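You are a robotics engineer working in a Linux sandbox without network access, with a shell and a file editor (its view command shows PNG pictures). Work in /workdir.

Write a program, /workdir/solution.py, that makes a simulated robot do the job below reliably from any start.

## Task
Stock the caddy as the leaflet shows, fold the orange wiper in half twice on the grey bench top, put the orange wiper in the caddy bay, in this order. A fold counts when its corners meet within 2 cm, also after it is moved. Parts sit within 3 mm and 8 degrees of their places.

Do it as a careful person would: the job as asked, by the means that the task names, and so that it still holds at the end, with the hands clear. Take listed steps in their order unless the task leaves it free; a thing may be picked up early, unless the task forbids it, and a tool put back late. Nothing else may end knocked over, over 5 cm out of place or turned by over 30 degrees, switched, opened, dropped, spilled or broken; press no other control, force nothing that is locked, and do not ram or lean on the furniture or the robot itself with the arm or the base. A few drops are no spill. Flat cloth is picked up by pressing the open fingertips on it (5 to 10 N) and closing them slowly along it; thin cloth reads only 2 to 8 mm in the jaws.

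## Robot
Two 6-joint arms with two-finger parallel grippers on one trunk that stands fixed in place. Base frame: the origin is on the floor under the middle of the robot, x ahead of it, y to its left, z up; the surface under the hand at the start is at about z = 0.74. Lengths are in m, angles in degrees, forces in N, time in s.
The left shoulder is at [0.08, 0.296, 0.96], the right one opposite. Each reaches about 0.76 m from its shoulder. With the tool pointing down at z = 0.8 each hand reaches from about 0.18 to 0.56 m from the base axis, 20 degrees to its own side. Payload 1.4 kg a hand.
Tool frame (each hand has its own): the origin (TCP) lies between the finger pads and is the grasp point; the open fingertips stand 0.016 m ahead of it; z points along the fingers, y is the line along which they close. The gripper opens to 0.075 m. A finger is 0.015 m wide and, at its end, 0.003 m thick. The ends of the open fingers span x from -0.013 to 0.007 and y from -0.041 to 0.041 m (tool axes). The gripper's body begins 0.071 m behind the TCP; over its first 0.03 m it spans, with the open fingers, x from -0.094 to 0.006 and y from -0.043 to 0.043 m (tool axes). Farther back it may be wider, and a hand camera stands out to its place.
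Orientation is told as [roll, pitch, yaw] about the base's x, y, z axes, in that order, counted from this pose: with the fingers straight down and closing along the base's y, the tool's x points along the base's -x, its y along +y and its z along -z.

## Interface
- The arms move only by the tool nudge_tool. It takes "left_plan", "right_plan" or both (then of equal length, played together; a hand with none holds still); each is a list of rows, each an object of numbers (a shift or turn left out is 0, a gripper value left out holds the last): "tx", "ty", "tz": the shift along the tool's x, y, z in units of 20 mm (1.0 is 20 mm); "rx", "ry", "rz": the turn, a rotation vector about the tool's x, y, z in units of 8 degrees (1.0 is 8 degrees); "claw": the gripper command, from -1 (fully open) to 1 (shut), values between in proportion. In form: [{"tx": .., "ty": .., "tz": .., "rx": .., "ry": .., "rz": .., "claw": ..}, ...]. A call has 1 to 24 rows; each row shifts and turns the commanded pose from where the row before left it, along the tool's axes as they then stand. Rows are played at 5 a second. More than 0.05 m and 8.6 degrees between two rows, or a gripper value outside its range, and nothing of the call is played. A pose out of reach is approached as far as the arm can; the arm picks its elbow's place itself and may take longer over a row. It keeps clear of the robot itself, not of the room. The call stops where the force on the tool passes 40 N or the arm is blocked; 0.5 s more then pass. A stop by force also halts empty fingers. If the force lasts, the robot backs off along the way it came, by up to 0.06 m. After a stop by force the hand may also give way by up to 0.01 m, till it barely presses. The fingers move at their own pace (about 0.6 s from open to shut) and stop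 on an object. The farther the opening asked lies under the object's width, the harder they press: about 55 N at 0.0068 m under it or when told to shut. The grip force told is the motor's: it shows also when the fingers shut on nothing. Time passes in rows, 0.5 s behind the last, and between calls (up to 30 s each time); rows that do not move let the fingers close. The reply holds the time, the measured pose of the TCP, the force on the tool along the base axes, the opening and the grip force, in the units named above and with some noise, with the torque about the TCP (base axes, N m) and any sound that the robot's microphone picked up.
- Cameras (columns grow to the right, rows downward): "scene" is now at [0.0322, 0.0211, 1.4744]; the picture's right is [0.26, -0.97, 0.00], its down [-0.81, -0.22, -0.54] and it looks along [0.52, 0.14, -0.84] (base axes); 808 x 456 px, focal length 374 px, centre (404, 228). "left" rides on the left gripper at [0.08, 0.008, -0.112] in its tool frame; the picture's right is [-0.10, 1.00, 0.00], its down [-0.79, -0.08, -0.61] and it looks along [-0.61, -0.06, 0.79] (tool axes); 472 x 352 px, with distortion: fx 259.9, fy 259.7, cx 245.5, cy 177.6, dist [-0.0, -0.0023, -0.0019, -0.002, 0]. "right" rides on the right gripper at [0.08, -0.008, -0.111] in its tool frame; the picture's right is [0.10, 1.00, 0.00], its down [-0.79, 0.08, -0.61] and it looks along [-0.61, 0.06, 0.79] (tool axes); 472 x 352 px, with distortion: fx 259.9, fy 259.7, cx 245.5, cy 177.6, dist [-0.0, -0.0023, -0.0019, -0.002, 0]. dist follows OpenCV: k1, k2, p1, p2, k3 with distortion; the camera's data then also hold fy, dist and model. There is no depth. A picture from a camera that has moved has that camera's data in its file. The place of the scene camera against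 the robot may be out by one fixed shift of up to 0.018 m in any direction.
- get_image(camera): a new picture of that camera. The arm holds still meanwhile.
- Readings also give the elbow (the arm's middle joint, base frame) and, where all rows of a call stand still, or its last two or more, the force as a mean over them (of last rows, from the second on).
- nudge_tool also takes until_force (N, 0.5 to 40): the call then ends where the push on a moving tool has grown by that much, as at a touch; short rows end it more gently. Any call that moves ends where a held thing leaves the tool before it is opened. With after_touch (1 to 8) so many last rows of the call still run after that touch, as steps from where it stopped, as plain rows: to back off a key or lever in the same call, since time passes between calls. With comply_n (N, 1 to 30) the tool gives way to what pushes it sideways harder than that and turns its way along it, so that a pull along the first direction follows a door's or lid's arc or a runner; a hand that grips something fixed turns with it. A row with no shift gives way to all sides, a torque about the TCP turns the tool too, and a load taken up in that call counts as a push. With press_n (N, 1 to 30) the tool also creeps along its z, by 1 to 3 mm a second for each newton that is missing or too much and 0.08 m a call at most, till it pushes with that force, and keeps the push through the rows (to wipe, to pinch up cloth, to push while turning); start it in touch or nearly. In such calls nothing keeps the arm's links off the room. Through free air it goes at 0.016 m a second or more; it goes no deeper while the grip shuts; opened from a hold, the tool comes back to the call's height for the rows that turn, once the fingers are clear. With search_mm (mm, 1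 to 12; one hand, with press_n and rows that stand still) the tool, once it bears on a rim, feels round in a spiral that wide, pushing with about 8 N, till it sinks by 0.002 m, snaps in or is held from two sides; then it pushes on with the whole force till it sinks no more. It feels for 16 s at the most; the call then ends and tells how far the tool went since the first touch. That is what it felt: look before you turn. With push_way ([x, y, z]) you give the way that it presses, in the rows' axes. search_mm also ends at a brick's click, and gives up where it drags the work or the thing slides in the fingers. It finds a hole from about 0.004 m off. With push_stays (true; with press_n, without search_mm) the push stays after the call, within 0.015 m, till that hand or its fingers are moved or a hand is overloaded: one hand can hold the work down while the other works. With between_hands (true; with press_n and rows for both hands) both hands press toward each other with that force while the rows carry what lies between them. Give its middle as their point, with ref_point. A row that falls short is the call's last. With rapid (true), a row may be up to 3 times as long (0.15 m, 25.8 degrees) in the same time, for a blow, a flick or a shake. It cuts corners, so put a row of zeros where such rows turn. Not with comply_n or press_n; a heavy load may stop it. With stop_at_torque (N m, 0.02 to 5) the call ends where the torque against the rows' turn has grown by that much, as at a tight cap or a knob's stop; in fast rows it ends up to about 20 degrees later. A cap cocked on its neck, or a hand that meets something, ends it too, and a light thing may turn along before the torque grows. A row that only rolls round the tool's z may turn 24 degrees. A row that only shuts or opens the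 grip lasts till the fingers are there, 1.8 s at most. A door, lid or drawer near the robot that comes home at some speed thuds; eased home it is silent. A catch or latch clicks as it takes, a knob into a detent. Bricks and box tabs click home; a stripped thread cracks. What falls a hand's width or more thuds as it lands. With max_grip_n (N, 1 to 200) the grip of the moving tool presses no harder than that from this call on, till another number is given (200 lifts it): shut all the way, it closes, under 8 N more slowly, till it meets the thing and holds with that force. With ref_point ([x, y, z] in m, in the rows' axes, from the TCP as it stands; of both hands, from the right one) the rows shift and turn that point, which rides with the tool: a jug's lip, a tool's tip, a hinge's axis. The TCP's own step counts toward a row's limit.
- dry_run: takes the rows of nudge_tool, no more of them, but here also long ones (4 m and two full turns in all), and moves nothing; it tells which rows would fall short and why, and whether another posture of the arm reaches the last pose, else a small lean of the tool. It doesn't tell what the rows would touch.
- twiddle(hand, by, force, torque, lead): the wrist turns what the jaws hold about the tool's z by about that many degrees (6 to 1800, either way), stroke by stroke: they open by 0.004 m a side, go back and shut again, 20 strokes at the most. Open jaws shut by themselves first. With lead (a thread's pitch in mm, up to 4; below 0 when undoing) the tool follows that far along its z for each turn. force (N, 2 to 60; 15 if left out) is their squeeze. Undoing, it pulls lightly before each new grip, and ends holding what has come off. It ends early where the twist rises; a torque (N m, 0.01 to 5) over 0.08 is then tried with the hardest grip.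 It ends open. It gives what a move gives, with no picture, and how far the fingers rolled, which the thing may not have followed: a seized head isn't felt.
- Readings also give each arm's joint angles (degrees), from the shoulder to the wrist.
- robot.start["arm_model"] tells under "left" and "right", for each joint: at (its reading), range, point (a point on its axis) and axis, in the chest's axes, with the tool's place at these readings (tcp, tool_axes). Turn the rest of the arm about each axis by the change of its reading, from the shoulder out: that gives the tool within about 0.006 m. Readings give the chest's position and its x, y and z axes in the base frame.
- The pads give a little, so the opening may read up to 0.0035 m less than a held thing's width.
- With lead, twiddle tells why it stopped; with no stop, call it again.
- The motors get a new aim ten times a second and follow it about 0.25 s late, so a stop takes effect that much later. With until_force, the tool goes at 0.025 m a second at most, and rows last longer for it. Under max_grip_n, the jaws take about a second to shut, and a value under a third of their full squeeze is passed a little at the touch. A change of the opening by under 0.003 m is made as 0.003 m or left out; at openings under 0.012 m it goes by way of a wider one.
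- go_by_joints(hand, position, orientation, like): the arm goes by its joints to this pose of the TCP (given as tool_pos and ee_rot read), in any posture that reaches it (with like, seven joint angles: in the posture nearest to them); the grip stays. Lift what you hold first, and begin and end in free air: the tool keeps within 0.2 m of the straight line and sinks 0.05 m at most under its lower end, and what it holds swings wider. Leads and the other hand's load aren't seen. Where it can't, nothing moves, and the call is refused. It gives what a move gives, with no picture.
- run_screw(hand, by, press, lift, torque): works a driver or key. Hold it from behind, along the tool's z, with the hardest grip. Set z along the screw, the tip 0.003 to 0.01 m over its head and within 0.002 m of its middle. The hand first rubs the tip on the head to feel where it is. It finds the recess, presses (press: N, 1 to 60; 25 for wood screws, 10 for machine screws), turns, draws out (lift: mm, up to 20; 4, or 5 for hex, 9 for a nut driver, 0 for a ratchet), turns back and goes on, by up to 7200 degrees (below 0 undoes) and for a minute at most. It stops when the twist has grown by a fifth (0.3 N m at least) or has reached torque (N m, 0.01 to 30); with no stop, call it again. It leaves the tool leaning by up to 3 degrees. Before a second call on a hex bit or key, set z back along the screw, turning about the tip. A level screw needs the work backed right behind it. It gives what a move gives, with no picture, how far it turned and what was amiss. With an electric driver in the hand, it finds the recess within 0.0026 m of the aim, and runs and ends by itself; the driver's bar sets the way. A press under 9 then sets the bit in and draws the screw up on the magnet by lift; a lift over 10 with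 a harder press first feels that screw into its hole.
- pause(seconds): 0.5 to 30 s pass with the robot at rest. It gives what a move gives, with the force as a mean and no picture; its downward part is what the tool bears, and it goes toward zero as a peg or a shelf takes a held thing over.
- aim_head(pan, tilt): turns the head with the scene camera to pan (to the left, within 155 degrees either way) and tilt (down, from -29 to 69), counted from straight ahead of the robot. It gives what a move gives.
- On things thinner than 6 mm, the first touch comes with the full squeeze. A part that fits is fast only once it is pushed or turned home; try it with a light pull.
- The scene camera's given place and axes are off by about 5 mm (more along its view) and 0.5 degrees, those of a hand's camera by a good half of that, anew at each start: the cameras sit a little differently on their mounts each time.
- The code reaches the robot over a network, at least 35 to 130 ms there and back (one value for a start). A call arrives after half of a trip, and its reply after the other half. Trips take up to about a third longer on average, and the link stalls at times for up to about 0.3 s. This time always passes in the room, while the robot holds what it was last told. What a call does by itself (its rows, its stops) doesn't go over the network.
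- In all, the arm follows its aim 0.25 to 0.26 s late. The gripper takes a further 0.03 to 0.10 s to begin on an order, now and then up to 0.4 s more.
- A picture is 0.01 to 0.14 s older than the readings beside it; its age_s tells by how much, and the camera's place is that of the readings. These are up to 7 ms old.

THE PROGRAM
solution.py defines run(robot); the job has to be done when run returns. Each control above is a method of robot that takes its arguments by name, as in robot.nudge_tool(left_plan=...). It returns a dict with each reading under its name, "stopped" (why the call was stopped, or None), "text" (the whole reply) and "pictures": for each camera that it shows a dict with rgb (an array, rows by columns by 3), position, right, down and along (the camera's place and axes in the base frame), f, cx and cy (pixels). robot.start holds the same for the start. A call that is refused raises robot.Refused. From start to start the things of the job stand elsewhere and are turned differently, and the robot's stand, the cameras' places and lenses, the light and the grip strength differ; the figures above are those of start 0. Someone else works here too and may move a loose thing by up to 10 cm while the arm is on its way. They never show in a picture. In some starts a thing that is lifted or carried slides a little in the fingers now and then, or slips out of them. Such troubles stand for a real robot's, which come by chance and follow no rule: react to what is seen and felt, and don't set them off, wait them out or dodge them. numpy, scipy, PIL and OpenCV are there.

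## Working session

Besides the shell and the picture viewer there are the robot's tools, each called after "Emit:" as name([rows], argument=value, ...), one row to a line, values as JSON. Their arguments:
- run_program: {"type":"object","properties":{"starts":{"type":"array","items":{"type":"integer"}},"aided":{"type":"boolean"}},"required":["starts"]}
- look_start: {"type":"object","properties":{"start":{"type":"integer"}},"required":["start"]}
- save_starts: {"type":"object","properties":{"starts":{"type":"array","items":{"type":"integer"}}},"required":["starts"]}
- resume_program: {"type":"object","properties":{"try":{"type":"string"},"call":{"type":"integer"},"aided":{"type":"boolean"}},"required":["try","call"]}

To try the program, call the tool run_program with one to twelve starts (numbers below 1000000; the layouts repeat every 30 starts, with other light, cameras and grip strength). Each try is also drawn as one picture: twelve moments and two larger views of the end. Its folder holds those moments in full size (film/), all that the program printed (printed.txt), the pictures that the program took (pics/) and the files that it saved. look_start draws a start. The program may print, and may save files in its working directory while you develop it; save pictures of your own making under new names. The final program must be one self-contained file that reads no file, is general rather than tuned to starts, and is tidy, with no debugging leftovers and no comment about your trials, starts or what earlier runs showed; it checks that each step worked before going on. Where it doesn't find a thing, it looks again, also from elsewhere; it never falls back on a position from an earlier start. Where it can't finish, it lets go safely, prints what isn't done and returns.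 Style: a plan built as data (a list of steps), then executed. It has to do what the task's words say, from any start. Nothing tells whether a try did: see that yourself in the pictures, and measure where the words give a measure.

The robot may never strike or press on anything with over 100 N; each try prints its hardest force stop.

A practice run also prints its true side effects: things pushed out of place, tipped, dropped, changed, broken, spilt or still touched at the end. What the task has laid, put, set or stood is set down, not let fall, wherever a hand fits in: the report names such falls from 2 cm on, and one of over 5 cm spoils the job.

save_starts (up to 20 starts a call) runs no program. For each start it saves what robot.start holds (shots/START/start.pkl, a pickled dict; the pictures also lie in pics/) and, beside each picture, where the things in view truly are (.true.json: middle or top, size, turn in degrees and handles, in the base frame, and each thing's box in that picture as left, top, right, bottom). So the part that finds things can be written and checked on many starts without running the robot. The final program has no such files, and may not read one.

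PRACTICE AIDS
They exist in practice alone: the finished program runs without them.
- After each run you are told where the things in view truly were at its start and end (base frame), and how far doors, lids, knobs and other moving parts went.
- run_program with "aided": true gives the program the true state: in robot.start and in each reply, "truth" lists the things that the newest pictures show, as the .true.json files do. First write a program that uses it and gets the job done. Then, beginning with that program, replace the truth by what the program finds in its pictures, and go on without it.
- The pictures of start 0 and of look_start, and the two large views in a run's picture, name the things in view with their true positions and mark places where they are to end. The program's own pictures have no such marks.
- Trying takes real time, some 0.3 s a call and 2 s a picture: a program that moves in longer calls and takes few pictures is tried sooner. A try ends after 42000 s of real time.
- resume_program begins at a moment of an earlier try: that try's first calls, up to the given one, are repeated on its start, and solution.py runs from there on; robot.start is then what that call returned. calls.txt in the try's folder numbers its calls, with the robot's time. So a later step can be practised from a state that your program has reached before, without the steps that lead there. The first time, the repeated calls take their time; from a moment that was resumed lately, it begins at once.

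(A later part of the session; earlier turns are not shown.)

View /workdir/view/v.png

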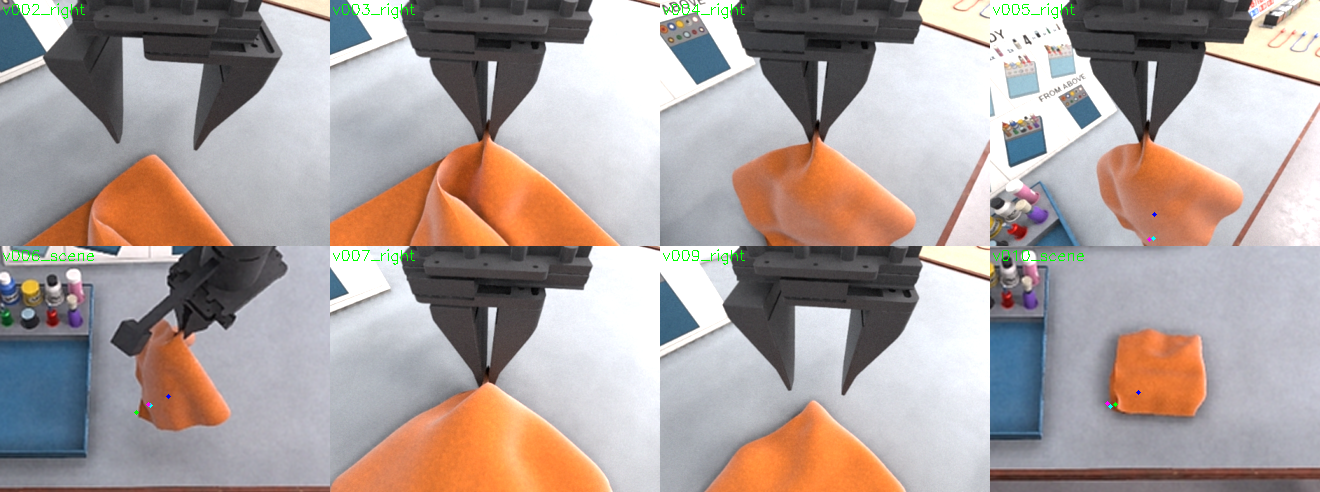

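```bash
cd /workdir/dev; ls; wc -l src/*
```

```text
B.sh
D.sh
E.sh
FF.sh
L.sh
PP.sh
RR.sh
S.sh
SS.sh
T.sh
V.sh
X.py
X2.sh
a1.py
a10.py
a11.py
a12.py
a13.py
a14.py
a2.py
a20.pkl
a20.py
a21.py
a3.py
a4.py
a5.py
a6.py
a7.py
a8.py
a9.py
al.py
an1.py
an2.py
build.py
c1.py
c10.py
c11.py
c12.py
c12lib.py
c13.py
c14.py
c14lib.py
c15.py
c16.py
c17.py
c18.py
c19.py
c2.py
c20.py
c21.py
c22.py
c23.py
c24.py
c25.py
c26.py
c27.py
c28.py
c29.py
c3.py
c30.py
c31.py
c32.py
c33.py
c34.py
c35.py
c36.py
c37.py
c38.py
c39.py
c4.py
c40.py
c41.py
c42.py
c43.py
c43lib.py
c44.py
c45t.py
c46t.py
c47t.py
c48t.py
c49.py
c5.py
c50t.py
c51t.py
c52.py
c53.py
c54.py
c6.py
c7.py
c8.py
c8lib.py
c9.py
cal.pkl
calcache.pkl
cat136.pkl
chk.py
crop.py
cu.py
cur.py
cyc.py
d1.py
d2.py
dbg.py
e.py
e1.py
e10.py
e11.py
e12.py
e13.py
e14.py
e15.py
e16.py
e17.py
e18.py
e19.py
e2.py
e20.py
e20lib.py
e3.py
e4.py
e5.py
e6.py
e7.py
e8.py
e9.py
ed.py
empty.py
explore.py
f1.py
f2.py
f3.py
f4.py
f5.py
feat0.pkl
feat1.pkl
fit1.py
fit2.py
fit3.py
fit4.py
fit5.py
full.py
g1.py
g2.py
geo0.py
hand0.py
heaps.py
held136.pkl
hist.py
hist2.py
hist3.py
hyp0.pkl
hyp1.pkl
idx.py
index.pkl
jaw.py
k1.py
k2.py
k3.py
k4.py
k5.py
keepD.pkl
kin.py
lib.py
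loop.py
mix.py
mm.py
mock.py
mont.py
mv.py
none.py
old_62.py
old_62b.py
old_62e.py
old_64e.py
old_64f.py
old_64g.py
old_64h.py
old_66.py
old_66_folding.py
old_66b.py
old_66c.py
old_66d.py
old_66e.py
old_66f.py
old_66g.py
old_66h.py
old_66i.py
old_66j.py
old_66k.py
old_66l.py
old_66m.py
old_66n.py
old_66o.py
old_66p.py
old_66q.py
old_66r.py
old_66s.py
old_arm.py
old_fold1.py
old_fold2.py
old_handling.py
old_wiper.py
old_wiper2.py
old_wiper3.py
p1.py
p1fit.py
p2.py
parts.py
parts0.py
parts1.py
patches.pkl
plan.py
plies.pkl
q1.py
q10.py
q11.py
q11a.txt
q2.py
q20.py
q21.py
q22.py
q23.py
q24.py
q3.py
q4.py
q5.py
q6.py
q7.py
q8.py
q9.py
r1.py
r10.py
r11.py
r12.py
r13.py
r14.py
r15.py
r16.py
r2.py
r3.py
r4.py
r5.py
r6.py
r7.py
r8.py
r9.py
regrip.py
rooms.py
s1.py
s2.py
s3.py
s4.py
sc.py
src
src_bak168
src_bak193
src_bak196
src_bak197
st2.py
sv.py
t1.py
t2.py
t_b.py
t_f.py
t_far.py
t_h.py
t_l.py
t_r.py
t_reach.py
t_s.py
t_u.py
t_vp.py
tips0.py
tmpl.py
top.py
trk.py
tu.py
vs.py
w1.pkl
w1.py
w2.py
x1.py
x2.py
x3.py
x4.py
xlib.py
zoom.py
zz.py
   113 src/00_head.py
   308 src/10_arm.py
   105 src/20_view.py
   148 src/25_things.py
   286 src/30_deck.py
   167 src/35_parts.py
   199 src/40_room.py
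   225 src/45_survey.py
   337 src/50_stocking.py
   177 src/60_wiper.py
   225 src/62_handling.py
   180 src/64_spreading.py
   411 src/66_folding.py
   122 src/90_run.py
  3003 total
```

```bash
cd /workdir/dev; cat src/66_folding.py src/90_run.py
```

```text
# ---------------------------------------------------------------- folding the wiper

HALF_SIDE = WIPER_SIDE / 2
TAUT = 0.003
# For a number of plies: how deep their edge is gathered, how high the finger on them stands, and the weight on the fingers.
GATHERS = {1: (0.032, 0.0014, 4.5), 2: (0.036, 0.0038, 4.5), 4: (0.06, 0.0065, 5.0)}
# The patch of bench, along the edge and inward from the fingertips, that shows once all plies are gathered.
BARED = {2: Chart((-0.02, -0.024), (-0.005, -0.015), 0.002), 4: Chart((-0.008, -0.024), (0.007, -0.015), 0.002)}
# Stations of a held edge: how far it is inward of its place, and how high.
DRAWING = [(0.292, 0.303), (0.231, 0.256), (0.165, 0.216), (0.099, 0.161), (0.05, 0.099), (0.017, 0.047), (0, 0.008)]
TRAILING = [(0.215, 0.165), (0.19, 0.128), (0.15, 0.112), (0.11, 0.095), (0.07, 0.068), (0.03, 0.035), (0, 0.012)]
# Stretches of the ways over the second fold and into the bay, each with the hand's roll, turn and lean at its end.
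FLIPPING = [([(0.26, 0.05), (0.23, 0.088), (0.173, 0.11), (0.121, 0.1)], (35, 30, 15)),
            ([(0.073, 0.067)], (50, 25, 10)),
            ([(0.046, 0.04), (0.029, 0.026), (0.021, 0.014)], (60, 0, 0))]
INTO_BAY = [([(0.15, 0.19, 0.1)], (20, 0, 0)),
            ([(0.15, 0.145, 0.1), (0.14, 0.122, 0.09), (0.12, 0.1, 0.072), (0.098, 0.078, 0.052), (0.076, 0.056, 0.034)], (30, 5, 0)),
            ([(0.056, 0.036, 0.016), (0.04, 0.018, 0)], (30, 0, 0))]
# Stations of a corner that is shifted: the share of the shift that is still to go, and the height.
SHIFTING = [(-0.5, 0.03), (0, 0.03), (0, 0.012)]
END_GAP, CREEP, STOW_GAP = 0.03, 0.001, 0.018
CORNER_OPENING = 0.036
# Inward of the near edge and of the side: what a corner's shift loses in landing, the shift that
# bares the corner below, and for a number of plies the top corner's place from the lowest one.
LANDING, BARING, INSETS = (0.002, 0.003), (0.014, 0.01), {2: (0.001, 0.004), 4: (0.005, 0.004)}
# For one look after another: the miss of a corner that is good enough, and the miss that is past mending.
MISSES = [(0.008, 0.08), (0.008, 0.04), (0.009, 0.03), (0.011, 0.025), (0.012, 0)]


@dataclass
class Hem:
    """An edge of the wiper with a corner for each hand. The cloth lies ahead of it, or behind it if it is mirrored."""

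    corners: dict
    mirrored: bool = False

    @classmethod
    def near(cls, outline, heading=180):
        """The side of a four-sided outline that faces a heading."""
        return cls({hand: outline.frame[(outline.frame @ level(heading - 45 * side)).argmax()] for hand, side in SIDE.items()})

    @classmethod
    def running(cls, corner, heading, length, mirrored=False):
        return cls({"left": corner, "right": corner + length * level(heading)}, mirrored)

    @property
    def middle(self):
        return np.mean(list(self.corners.values()), 0)

    @property
    def length(self):
        return np.linalg.norm(self.corners["right"] - self.corners["left"])

    @property
    def along(self):
        return unit(self.corners["right"] - self.corners["left"])

    @property
    def inward(self):
        return np.cross(UP, self.along) * (-1 if self.mirrored else 1)

    def ways(self, hand):
        """The directions of the cloth's two edges from a corner."""
        return np.array([self.inward, SIDE[hand] * self.along])


def smooth_hem(outline, far, depth, within):
    """The near or far hem, if it has its full length and the cloth lies smooth for a depth behind it."""
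    for left, right in permutations(outline.corners, 2):
        hem = Hem({"left": left.point, "right": right.point}, far)
        offsets = (outline.points[outline.sure] - hem.middle) @ np.c_[hem.along, hem.inward]
        along, inward = offsets[offsets[:, 1] < depth].T
        flaws = [abs(hem.length - WIPER_SIDE), left.blunt, right.blunt, np.abs(np.minimum(HALF_SIDE - np.abs(along), inward)).max()]
        if hem.along[1] < -0.75 and max(flaws) < 0.1: dbg('hem', far, np.round(flaws, 3), round(outline.area / WIPER_SIDE**2, 2))  #dbg
        if hem.along[1] < -0.75 and max(flaws) < within:
            return hem


def near_hem(outline, within=0.02):
    return smooth_hem(outline, False, 0.04, within)


def gather(edge, inward, facing, plies):
    """A pinch that takes all plies at a point of an edge: one fingertip pins them, the other sweeps along the bench."""
    depth, rise, weight = GATHERS[plies]
    place = edge + (depth - 0.008) / 2 * inward + (BENCH_Z - WIPER_Z + 0.0008 + 0.33 * rise) * UP
    return Pinch(place, inward, depth + 0.008, inward * (depth + 0.008) / 2, facing, rise=rise, weight=weight)


def edge_gathers(hem, hand, inset):
    inside = SIDE[hand] * hem.along
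    return [gather(hem.corners[hand] + (gap + inset) * inside, hem.inward, facing * inside, 1) for facing, gap in ((1, 0.006), (-1, 0.021))]


def middle_pleats(line, hand):
    """Pleats that raise the end of a line across the cloth."""
    inside = SIDE[hand] * line.along
    return [Pinch(line.corners[hand] + gap * inside, level(heading_of(line.inward) + turn), facing=facing * inside, cost=(turn / 10) ** 2)
            for facing, gap in ((1, 0.01), (-1, 0.024)) for turn in (0, -15, 15, -30, 30) if facing == SIDE[hand]]


def hem_holds(room, hem, pinches_at):
    """Holds for both hands at the ends of an edge, or None."""
    if hem is None or min(corner[0] for corner in hem.corners.values()) < room.front + 0.008:
        return None
    holds, cost = best_holds(room, {hand: pinches_at(hem, hand) for hand in SIDE})
    dbg('chosen', cost, holds and [(round(h.heading), h.lean) for h in holds.values()])  #dbg
    return holds if cost < 40 else None


def ends_on(outline, line):
    """A line across the cloth, with its ends on the outline."""
    along, across = ((outline.points - line.middle) @ np.c_[line.along, line.inward]).T
    ends = {hand: along[(np.abs(across) < 0.015) & (side * along < 0)] for hand, side in SIDE.items()}
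    return Hem({hand: line.middle + line.along * np.median(np.r_[each, 0]) for hand, each in ends.items()})


def middle_line(room, outline):
    """The line across the middle of the open cloth, measured from the hem that trailed, and the holds for its ends; or None."""
    hem = room.trailed is not None and smooth_hem(outline, room.trailed == 0, HALF_SIDE + 0.02, 0.023)
    if hem:
        middle = ends_on(outline, Hem({hand: corner + HALF_SIDE * hem.inward - 0.014 * level(0) for hand, corner in hem.corners.items()}))
        holds = hem_holds(room, middle, middle_pleats)
        return holds and (middle, holds)


def lies_flat(rig, room, outline):
    """Whether the cloth lies open and square, where the hands can take it."""
    return bool(outline.area > 0.83 * WIPER_SIDE**2 and middle_line(room, outline))


def lies_halved(rig, room, outline, within=0.022):
    return bool(outline.misfit(HALF_SIDE + 0.005, WIPER_SIDE) < within and Hem.near(outline).length > 1.5 * HALF_SIDE)


def lies_stacked(rig, room, outline):
    return outline.misfit(HALF_SIDE, HALF_SIDE) < 0.04


def lies_in_bay(rig, room, outline):
    offsets = carry(np.linalg.inv(room.caddy), outline.points) - BAY_MIDDLE
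    return np.abs(offsets[:, :2]).max() < BAY_HALF + 0.008 and lies_stacked(rig, room, outline)


def corner_offsets(outline, hem, corner, depth, within=0.025):
    """How far inward of a hem's expected corner its edge and, for a depth, its side show; None for what is hidden."""
    offsets = (outline.points[outline.sure] - hem.corners[corner]) @ hem.ways(corner).T
    found = [None, None]
    for axis, last in enumerate((0.075, depth)):
        run = offsets[:, 1 - axis] - (found[0] or 0)
        near = (np.abs(offsets[:, axis]) < within) & (run > 0.006) & (run < last)
        if near.sum() > 10:
            found[axis] = np.median(offsets[near, axis])
    dbg('edge off', corner, found)  #dbg
    return found


def sight_edge(rig, edge, within=0.025, depth=0.045):
    """The edge with its corners where the hands' cameras show them."""
    corners = {}
    for hand, corner in edge.corners.items():
        across, along = corner_offsets(Outline(rig.look(hand), corner), edge, hand, depth, within)
        corners[hand] = corner + (across or 0) * edge.inward + (along or 0) * SIDE[hand] * edge.along
    return replace(edge, corners=corners)


def take_hem(rig, room, hem, holds, sighted=True):
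    """Take an edge, sighted again from close by; tells the holds and where each lies from its corner, along the edge and inward."""
    if holds is None:
        raise Trouble("the hands cannot take the wiper where it lies")
    hover_over(rig, room, holds, 0.04)
    seen = sight_edge(rig, hem) if sighted else hem
    holds = {hand: hold.moved(pose_of(seen.corners[hand] - hem.corners[hand])) for hand, hold in holds.items()}
    caught = pinch_up(rig, holds)
    again = {hand: hold.moved(pose_of(0.009 * SIDE[hand] * hem.along)) for hand, hold in holds.items() if hand not in caught}
    if again:
        hover_over(rig, room, again, 0.025)
        caught |= close_on(rig, again)
    holds = {hand: caught[hand] for hand in SIDE}
    offsets = {hand: (hold.pinch.at(0) - seen.corners[hand]) @ np.c_[seen.along, seen.inward] for hand, hold in holds.items()}
    return holds, {hand: offset - [SIDE[hand] * TAUT, 0] for hand, offset in offsets.items()}


def hinged(along):
    """The stiffness of hands that turn most easily about an edge."""
    return np.r_[6 - 5.5 * along[:2] ** 2, 3]


def tracks_over(place, offsets, stations):
    """Ways for both hands through stations: distances inward of their places on an edge, and heights."""
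    return {hand: place.corners[hand] + offset @ [place.along, place.inward] + np.asarray(stations) @ [place.inward, UP] for hand, offset in offsets.items()}


def axes_of(holds):
    return {hand: hold.axes for hand, hold in holds.items()}


def hang_and_lay(rig, room, hem, axes, offsets, place, stations):
    """Lift a held edge to the first station over a place and go through the others; tells the hands' axes for that place."""
    turn = turn_about_z(wrapped(heading_of(place.along) - heading_of(hem.along)))
    axes, tracks = {hand: turn[:3, :3] @ each for hand, each in axes.items()}, tracks_over(place, offsets, stations)
    carry_wiper(rig, room, {hand: track[0] for hand, track in tracks.items()}, axes, stiffness=hinged(unit(hem.along + place.along)))
    rig.look('scene'); W('hanging'); ST('hang')  #dbg
    lead_wiper(rig, room, {hand: track[1:] for hand, track in tracks.items()}, axes, stiffness=hinged(place.along))
    return axes


def open_along(rig, way, weight, opening=0.04, hands=SIDE):
    """Open the hands while they move along a way by half of their opening, and lift them."""
    [rig.look(hand) for hand in hands]; ST('down')  #dbg
    openings = line(0.003, opening, 8)
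    rig.press({hand: [shifted(rig.arms[hand].pose, each / 2 * way) for each in openings] for hand in hands},
              dict.fromkeys(hands, [weight * (0.7 * way - UP)] * len(openings)), dict.fromkeys(hands, openings))
    lift_off(rig, dict.fromkeys(hands, weight), 0.045)


def draw_back(rig, room, near, holds):
    """Hang the open cloth from its near hem and lay it out toward the robot."""
    place = Hem.running(working_corner(room) + [0.006, 0.015, 0], -92, WIPER_SIDE)
    holds, offsets = take_hem(rig, room, near, holds)
    axes = hang_and_lay(rig, room, near, axes_of(holds), offsets, place, DRAWING)
    ends = tracks_over(place, offsets, [0, BENCH_Z - WIPER_Z])
    touch_down(rig, {hand: at_tip(end, axes[hand]) for hand, end in ends.items()}, dict.fromkeys(SIDE, 3.0))
    open_along(rig, -place.inward, 3.0)
    room.trailed = 0


def turn_over(rig, room, near, holds, sighted=True):
    """Hang the open cloth from its near hem and lay it out away from the robot, so that the other hem comes near."""
    place = Hem.running(working_corner(room) + [0.31, -0.005, 0.012], -90, min(near.length + 0.025, WIPER_SIDE), mirrored=True)
    holds, offsets = take_hem(rig, room, near, holds, sighted)
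    hang_and_lay(rig, room, near, axes_of(holds), offsets, place, DRAWING)
    let_go(rig, room)
    room.trailed = 180


def fold_first(rig, room, outline):
    """Lift the cloth by its middle line until the halves hang, and lay them down with their corners toward the robot."""
    if not lies_flat(rig, room, outline):
        raise Trouble("the wiper does not lie flat")
    middle, holds = middle_line(room, outline)
    dbg_flat()  #dbg
    place = Hem.running(working_corner(room) + [0.15, -0.015, 0], -90, WIPER_SIDE, mirrored=True)
    holds, offsets = take_hem(rig, room, middle, holds, sighted=False)
    hang_and_lay(rig, room, middle, axes_of(holds), offsets, place, TRAILING)
    open_along(rig, -place.inward, 0.0)
    room.lowest, room.goes = {}, []


def corner_pleats(hem, corners):
    """Pleats along a hem that take the top ply alone, near its corners."""
    ways = {hand: SIDE[hand] * hem.along for hand in corners}
    return {hand: [Pinch(corner + 0.009 * hem.inward + (0.0105 + CORNER_OPENING / 2) * ways[hand], ways[hand], CORNER_OPENING,
                         ways[hand] * CORNER_OPENING / 2, hem.inward, weight=6.0)] for hand, corner in corners.items()}


def move_corners(rig, room, holds, shifts):
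    """Pinch up corners of the top ply, shift them, and smooth the pleats out again."""
    hover_over(rig, room, holds, 0.025)
    holds = {hand: hold.moved(pose_of(shifts[hand])) for hand, hold in pinch_up(rig, holds).items()}
    if holds:
        tracks = {hand: hold.pinch.at(0) + np.array(SHIFTING) @ [shifts[hand], UP] for hand, hold in holds.items()}
        lead_wiper(rig, room, tracks, axes_of(holds), step=0.012)
        weights, openings = dict.fromkeys(holds, 6.0), line(0.003, CORNER_OPENING + 0.004, 10)
        misses = touch_down(rig, {hand: hold.pose(0) for hand, hold in holds.items()}, weights)
        rig.press({hand: [shifted(hold.pose(0), misses[hand] - each / 2 * hold.pinch.way) for each in openings] for hand, hold in holds.items()},
                  {hand: [-3 * hold.pinch.way - weights[hand] * UP] * len(openings) for hand, hold in holds.items()},
                  dict.fromkeys(holds, openings))
        lift_off(rig, weights, 0.035)


def in_turns(rig, room, pinches):
    """Holds for the pinches: for both hands at once if there is room, else for one while the other is out of the way."""
    holds = len(pinches) == 2 and best_holds(room, pinches)[0]
    if holds:
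        yield holds
        return
    for hand, some in pinches.items():
        park(rig, room, [other(hand)])
        yield choose_holds(room, {hand: some}, rig.arms[other(hand)].balls)


def sight_plies(rig, room, outline, hands, plies):
    """For the folded cloth's near corners: the top ply's corner and the outline's tip, from close by."""
    hem, found = Hem.near(Outline(outline.view, z=room.floor(outline.middle) + 0.001 * plies)), {}
    for holds in in_turns(rig, room, corner_pleats(hem, {hand: hem.corners[hand] for hand in hands})):
        hover_over(rig, room, holds, 0.045, FULL_OPENING)
        found |= {hand: ply_corners(rig.look(hand), hem.corners[hand], hem.ways(hand)) for hand in holds}
    return found


def corner_to_move(room, hand, top, tip, ways, plies):
    """The top corner, or a middle one that sticks out beside it, and by how much it misses its place over the lowest."""
    apart = np.linalg.norm(tip - top)
    beyond = ways @ (room.lowest[hand] - tip) if plies > 2 and hand in room.lowest else None
    if apart > 0.006 and (beyond is None or beyond.max() < -0.003):
        room.lowest[hand] = tip
    if hand not in room.lowest:
        return top, BARING @ ways
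    corner = tip if apart > 0.011 and beyond is not None and beyond.max() > 0.008 else top
    return corner, at_height(room.lowest[hand] + INSETS[plies] @ ways - corner, 0)


def match_corners(rig, room, outline, hands, plies):
    """Bring the folded cloth's near corners onto the lowest ones, which show below them or did so before."""
    hem = Hem.near(outline)
    for enough, too_much in MISSES:
        corners, misses = {}, {}
        seen = sight_plies(rig, room, outline, hands, plies)
        for hand, (top, tip) in seen.items():
            corners[hand], misses[hand] = corner_to_move(room, hand, top, tip, hem.ways(hand), plies)
        worst = max(map(np.linalg.norm, misses.values()))
        dbg_plies(hem, seen, corners, misses, worst, room)  #dbg
        if worst < enough:
            return
        if worst > too_much:
            raise Spoilt("the wiper's corners do not meet")
        for holds in in_turns(rig, room, corner_pleats(hem, corners)):
            move_corners(rig, room, holds, {hand: misses[hand] + LANDING @ hem.ways(hand) for hand in holds})


def reopen(rig, room, outline):
    """Open the cloth that lies folded in half by the corners of its top ply."""
    hem = Hem({hand: top for hand, (top, _) in sight_plies(rig, room, outline, SIDE, 2).items()})
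    turn_over(rig, room, hem, choose_holds(room, corner_pleats(hem, hem.corners)), sighted=False)


def side_edge(outline, hand):
    """The folded cloth's edge on a hand's side, from its near corner to its far one."""
    edge = Hem.near(outline, 90 * SIDE[hand])
    return Hem({"left": edge.corners[other(hand)], "right": edge.corners[hand]}, mirrored=hand == "left")


def sight_corner(rig, hand, edge, depth=0.045):
    """The edge moved to where a hand's camera shows its near corner."""
    across, along = corner_offsets(Outline(rig.look(hand), edge.corners["left"], edge.middle[2]), edge, "left", depth)
    shift = (across or 0) * edge.inward + (along or 0) * edge.along
    return replace(edge, corners={each: point + shift for each, point in edge.corners.items()})


def rolled(axes, roll, turn=0, lean=0):
    """Axes of a hand that has rolled about the edge that it holds, its back toward the left, and then turned and leaned."""
    rolling = Rotation.from_rotvec(roll * level(heading_of(axes[:, 1]) + 90), degrees=True)
    return (Rotation.from_euler("zy", [turn, -lean], degrees=True) * rolling).as_matrix() @ axes


def slip_off(rig, hand, opening):
    """Open a hand with its lower finger at rest, and draw it back, out from under the edge that it held."""
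    rig.look(hand); ST('down')  #dbg
    _, across, ahead = rig.arms[hand].pose[:3, :3].T
    rig.shift({hand: opening / 2 * across * np.sign(across[2])}, jaws={hand: opening}, rest=2)
    rig.shift({hand: -0.06 * ahead}, step=0.012)


def stays_behind(view, edge, plies):
    """Whether a ply still lies on the bench beside the fingers that have gathered an edge."""
    places = at_height(tip_of(view.tool), edge.middle[2]) + BARED[plies].points(0)[..., :2] @ [edge.along, edge.inward]
    dbg_behind(view, places)  #dbg
    return view.sample(view.project(places), wiper_cover(view)).mean() > 0.4


def take_edge(rig, room, hand, edge, inset, plies):
    """Gather all plies of an edge at an inset from its near corner; tells the hand's axes and the inset as it came about."""
    pinch = gather(edge.corners["left"] + inset * edge.along, edge.inward, edge.along, plies)
    holds = choose_holds(room, {hand: [pinch]}, rig.arms[other(hand)].balls)
    hover_over(rig, room, holds, 0.04)
    seen = sight_corner(rig, hand, edge)
    ST('taking')  #dbg
    hold = close_on(rig, {hand: holds[hand].moved(pose_of(seen.middle - edge.middle))})[hand]
    tip = hold.pinch.at(0)
    if stays_behind(rig.look(hand), seen, plies):
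        back = {hand: tip - 0.01 * seen.inward + np.outer([0.025, 0.012], UP)}
        lead_wiper(rig, room, back, {hand: rolled(hold.axes, 30 * SIDE[hand])}, stiffness=hinged(seen.along))
        slip_off(rig, hand, 0.035)
        raise Trouble("the fingers did not catch all plies")
    return hold.axes, (tip - seen.corners["left"]) @ seen.along


def fold_second(rig, room, outline):
    """Take the doubled cloth's right end and bring it over onto the left one."""
    goal = side_edge(outline, "left")
    park(rig, room, ["left"])
    axes, inset = take_edge(rig, room, "right", side_edge(outline, "right"), END_GAP, 2)
    for stations, angles in FLIPPING:
        track = goal.corners["left"] + (inset + CREEP) * goal.along + np.array(stations) @ [goal.inward, UP]
        lead_wiper(rig, room, {"right": track}, {"right": rolled(axes, *angles)}, stiffness=hinged(goal.along), step=0.02, rest=2)
        if stations is not FLIPPING[-1][0]:
            goal = sight_corner(rig, "right", goal, 0.03)
    rig.settle({"right": at_tip(track[-1], rig.arms["right"].pose[:3, :3])}, within=0.003, tries=1)
    dbg('aims', goal.corners["left"], track[-1], tips(rig))  #dbg
    slip_off(rig, "right", 0.016)


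def stow_wiper(rig, room, outline):
    """Hang the folded cloth from its open edge, close to its four corners, and lay it out in the bay from right to left."""
    edge = side_edge(Outline(outline.view, z=room.floor(outline.middle) + 0.002), "left")
    axes, inset = take_edge(rig, room, "left", edge, STOW_GAP, 4)
    ST('closed')  #dbg
    corner = at_height(carry(room.caddy, BAY_MIDDLE + [-HALF_SIDE / 2, HALF_SIDE / 2, 0]), BAY_Z)
    place = Hem.running(corner, heading_of(room.caddy[:3, 0]), HALF_SIDE, mirrored=True)
    axes = rolled(axes, 0, heading_of(place.along) - heading_of(edge.along))
    for stations, angles in INTO_BAY:
        track = corner + inset * place.along + np.array(stations) @ [place.inward, UP, place.along]
        if stations is INTO_BAY[0][0]:
            carry_wiper(rig, room, {"left": track[0]}, {"left": rolled(axes, *angles)}, stiffness=hinged(place.along))
        else:
            lead_wiper(rig, room, {"left": track}, {"left": rolled(axes, *angles)}, stiffness=hinged(place.along), step=0.02)
    slip_off(rig, "left", 0.035)
    room.lowest = {}




# ---------------------------------------------------------------- the job


# The time on the robot's clock from which on a failed step is not tried again, and the same for a vital one.
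PATIENCE = {False: 5000, True: 6000}


@dataclass
class Step:
    """A step of the job: how it is done, how its result is checked, and how the robot gets clear after trouble.

    A step that has spoilt the work goes back to the one named by back_to. When its tries or the
    time are used up, the job goes on without it, unless it is vital.
    """

    name: str
    do: Callable
    check: Callable
    recover: Callable
    tries: int
    back_to: str = None
    vital: bool = False


def wiper_step(name, do, check, tries, **options):
    def act(rig, room):
        outline, room.wiper = room.wiper or look_over(rig, room), None
        do(rig, room, outline)

    def verify(rig, room):
        room.wiper = look_over(rig, room)
        return check(rig, room, room.wiper)

    return Step(name, act, verify, let_go, tries, **options)


def make_plan():
    spreading = "spread the wiper out"
    match_two, match_four = partial(match_corners, hands=SIDE, plies=2), partial(match_corners, hands=["left"], plies=4)
    stocking = [Step(f"put the {kind.name} into its socket", partial(stock, kind), partial(is_seated, kind), regain_parts, tries=6) for kind in KINDS]
    return [
        Step("find the parts", survey_room, lambda rig, room: not missing_kinds(room), regain_parts, tries=2),
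        *stocking,
        Step("see that the caddy is stocked", survey_room, is_stocked, regain_parts, tries=3, back_to=stocking[0].name),
        Step("free the hands", free_hands, lambda rig, room: not room.held, regain_parts, tries=3),
        wiper_step(spreading, spread_wiper, lies_flat, tries=50, vital=True),
        wiper_step("fold the wiper in half", fold_first, partial(lies_halved, within=0.045), tries=12, back_to=spreading, vital=True),
        wiper_step("match the corners of the first fold", match_two, lies_halved, tries=10, back_to=spreading),
        wiper_step("fold the wiper in half again", fold_second, lies_stacked, tries=10, back_to=spreading, vital=True),
        wiper_step("match the corners of the second fold", match_four, lies_stacked, tries=8, back_to=spreading),
        wiper_step("put the wiper into the bay", stow_wiper, lies_in_bay, tries=8, back_to=spreading, vital=True),
        wiper_step("match the corners in the bay", match_four, lies_in_bay, tries=6, back_to=spreading),
    ]


def attempt(action, rig, room):
    """What an action gives, or the trouble that it ran into."""
    try:
        return action(rig, room)
    except (Trouble, rig.robot.Refused, ValueError) as trouble:
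        dbg_trouble(trouble)  #dbg
        print(f"Trouble: {trouble}")
        return Trouble(trouble)


def holds_good(step, rig, room):
    result = attempt(step.check, rig, room)
    return bool(result) and not isinstance(result, Trouble)


def execute(plan, rig, room):
    """Go through the plan, checking each step and repeating what has failed; tells the steps that are not done."""
    names, failures, undone, index = [step.name for step in plan], Counter(), set(), 0
    while index < len(plan):
        step = plan[index]
        dbg_step(step, rig, room)  #dbg
        outcome = attempt(step.do, rig, room)
        if isinstance(outcome, Trouble):
            attempt(step.recover, rig, room)
        elif holds_good(step, rig, room):
            dbg_result(step, room, True)  #dbg
            undone.discard(step.name)
            index += 1
            continue
        dbg_result(step, room, False)  #dbg
        failures[step.name] += 1
        undone.add(step.name)
        if failures[step.name] >= step.tries or rig.time > PATIENCE[step.vital]:
            if step.vital:
                return [name for name in names if name in undone or name in names[index:]]
            index += 1
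        elif step.back_to and not (type(outcome) is Trouble and failures[step.name] % 3 and holds_good(plan[index - 1], rig, room)):
            index = names.index(step.back_to)
    return [name for name in names if name in undone]


def get_bearings(rig, _=None):
    """Find the caddy and the room, and fit the arms and the scene camera to them."""
    rig.swing({hand: park_pose(hand) for hand in SIDE})
    rig.take(rig.robot.aim_head(pan=0, tilt=HEAD_TILT))
    view = rig.look("scene")
    room = find_room(view, rig.arms)
    caddy = calibrate(rig, room)
    _D.caddy = caddy  #dbg
    view = rig.look("scene")
    rig.scene_error = fit_scene_camera(view, caddy, find_room(view, rig.arms).caddy)
    dbg_save("cal", sig=start_sig(rig.robot), caddy=caddy, arms={h: (a.errors, a.camera_error) for h, a in rig.arms.items()}, scene=rig.scene_error)  #dbg
    return replace(find_room(rig.look("scene"), rig.arms), caddy=caddy)


def run(robot):
    rig, plan = Rig(robot), make_plan()
    undone = [step.name for step in plan]
    for _ in range(3):
        room = attempt(get_bearings, rig, None)
        if not isinstance(room, Trouble):
            undone = execute(plan, rig, room)
            attempt(free_hands, rig, room)
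            break
    print("Not done: " + "; ".join(undone) if undone else "The job is done.")
```

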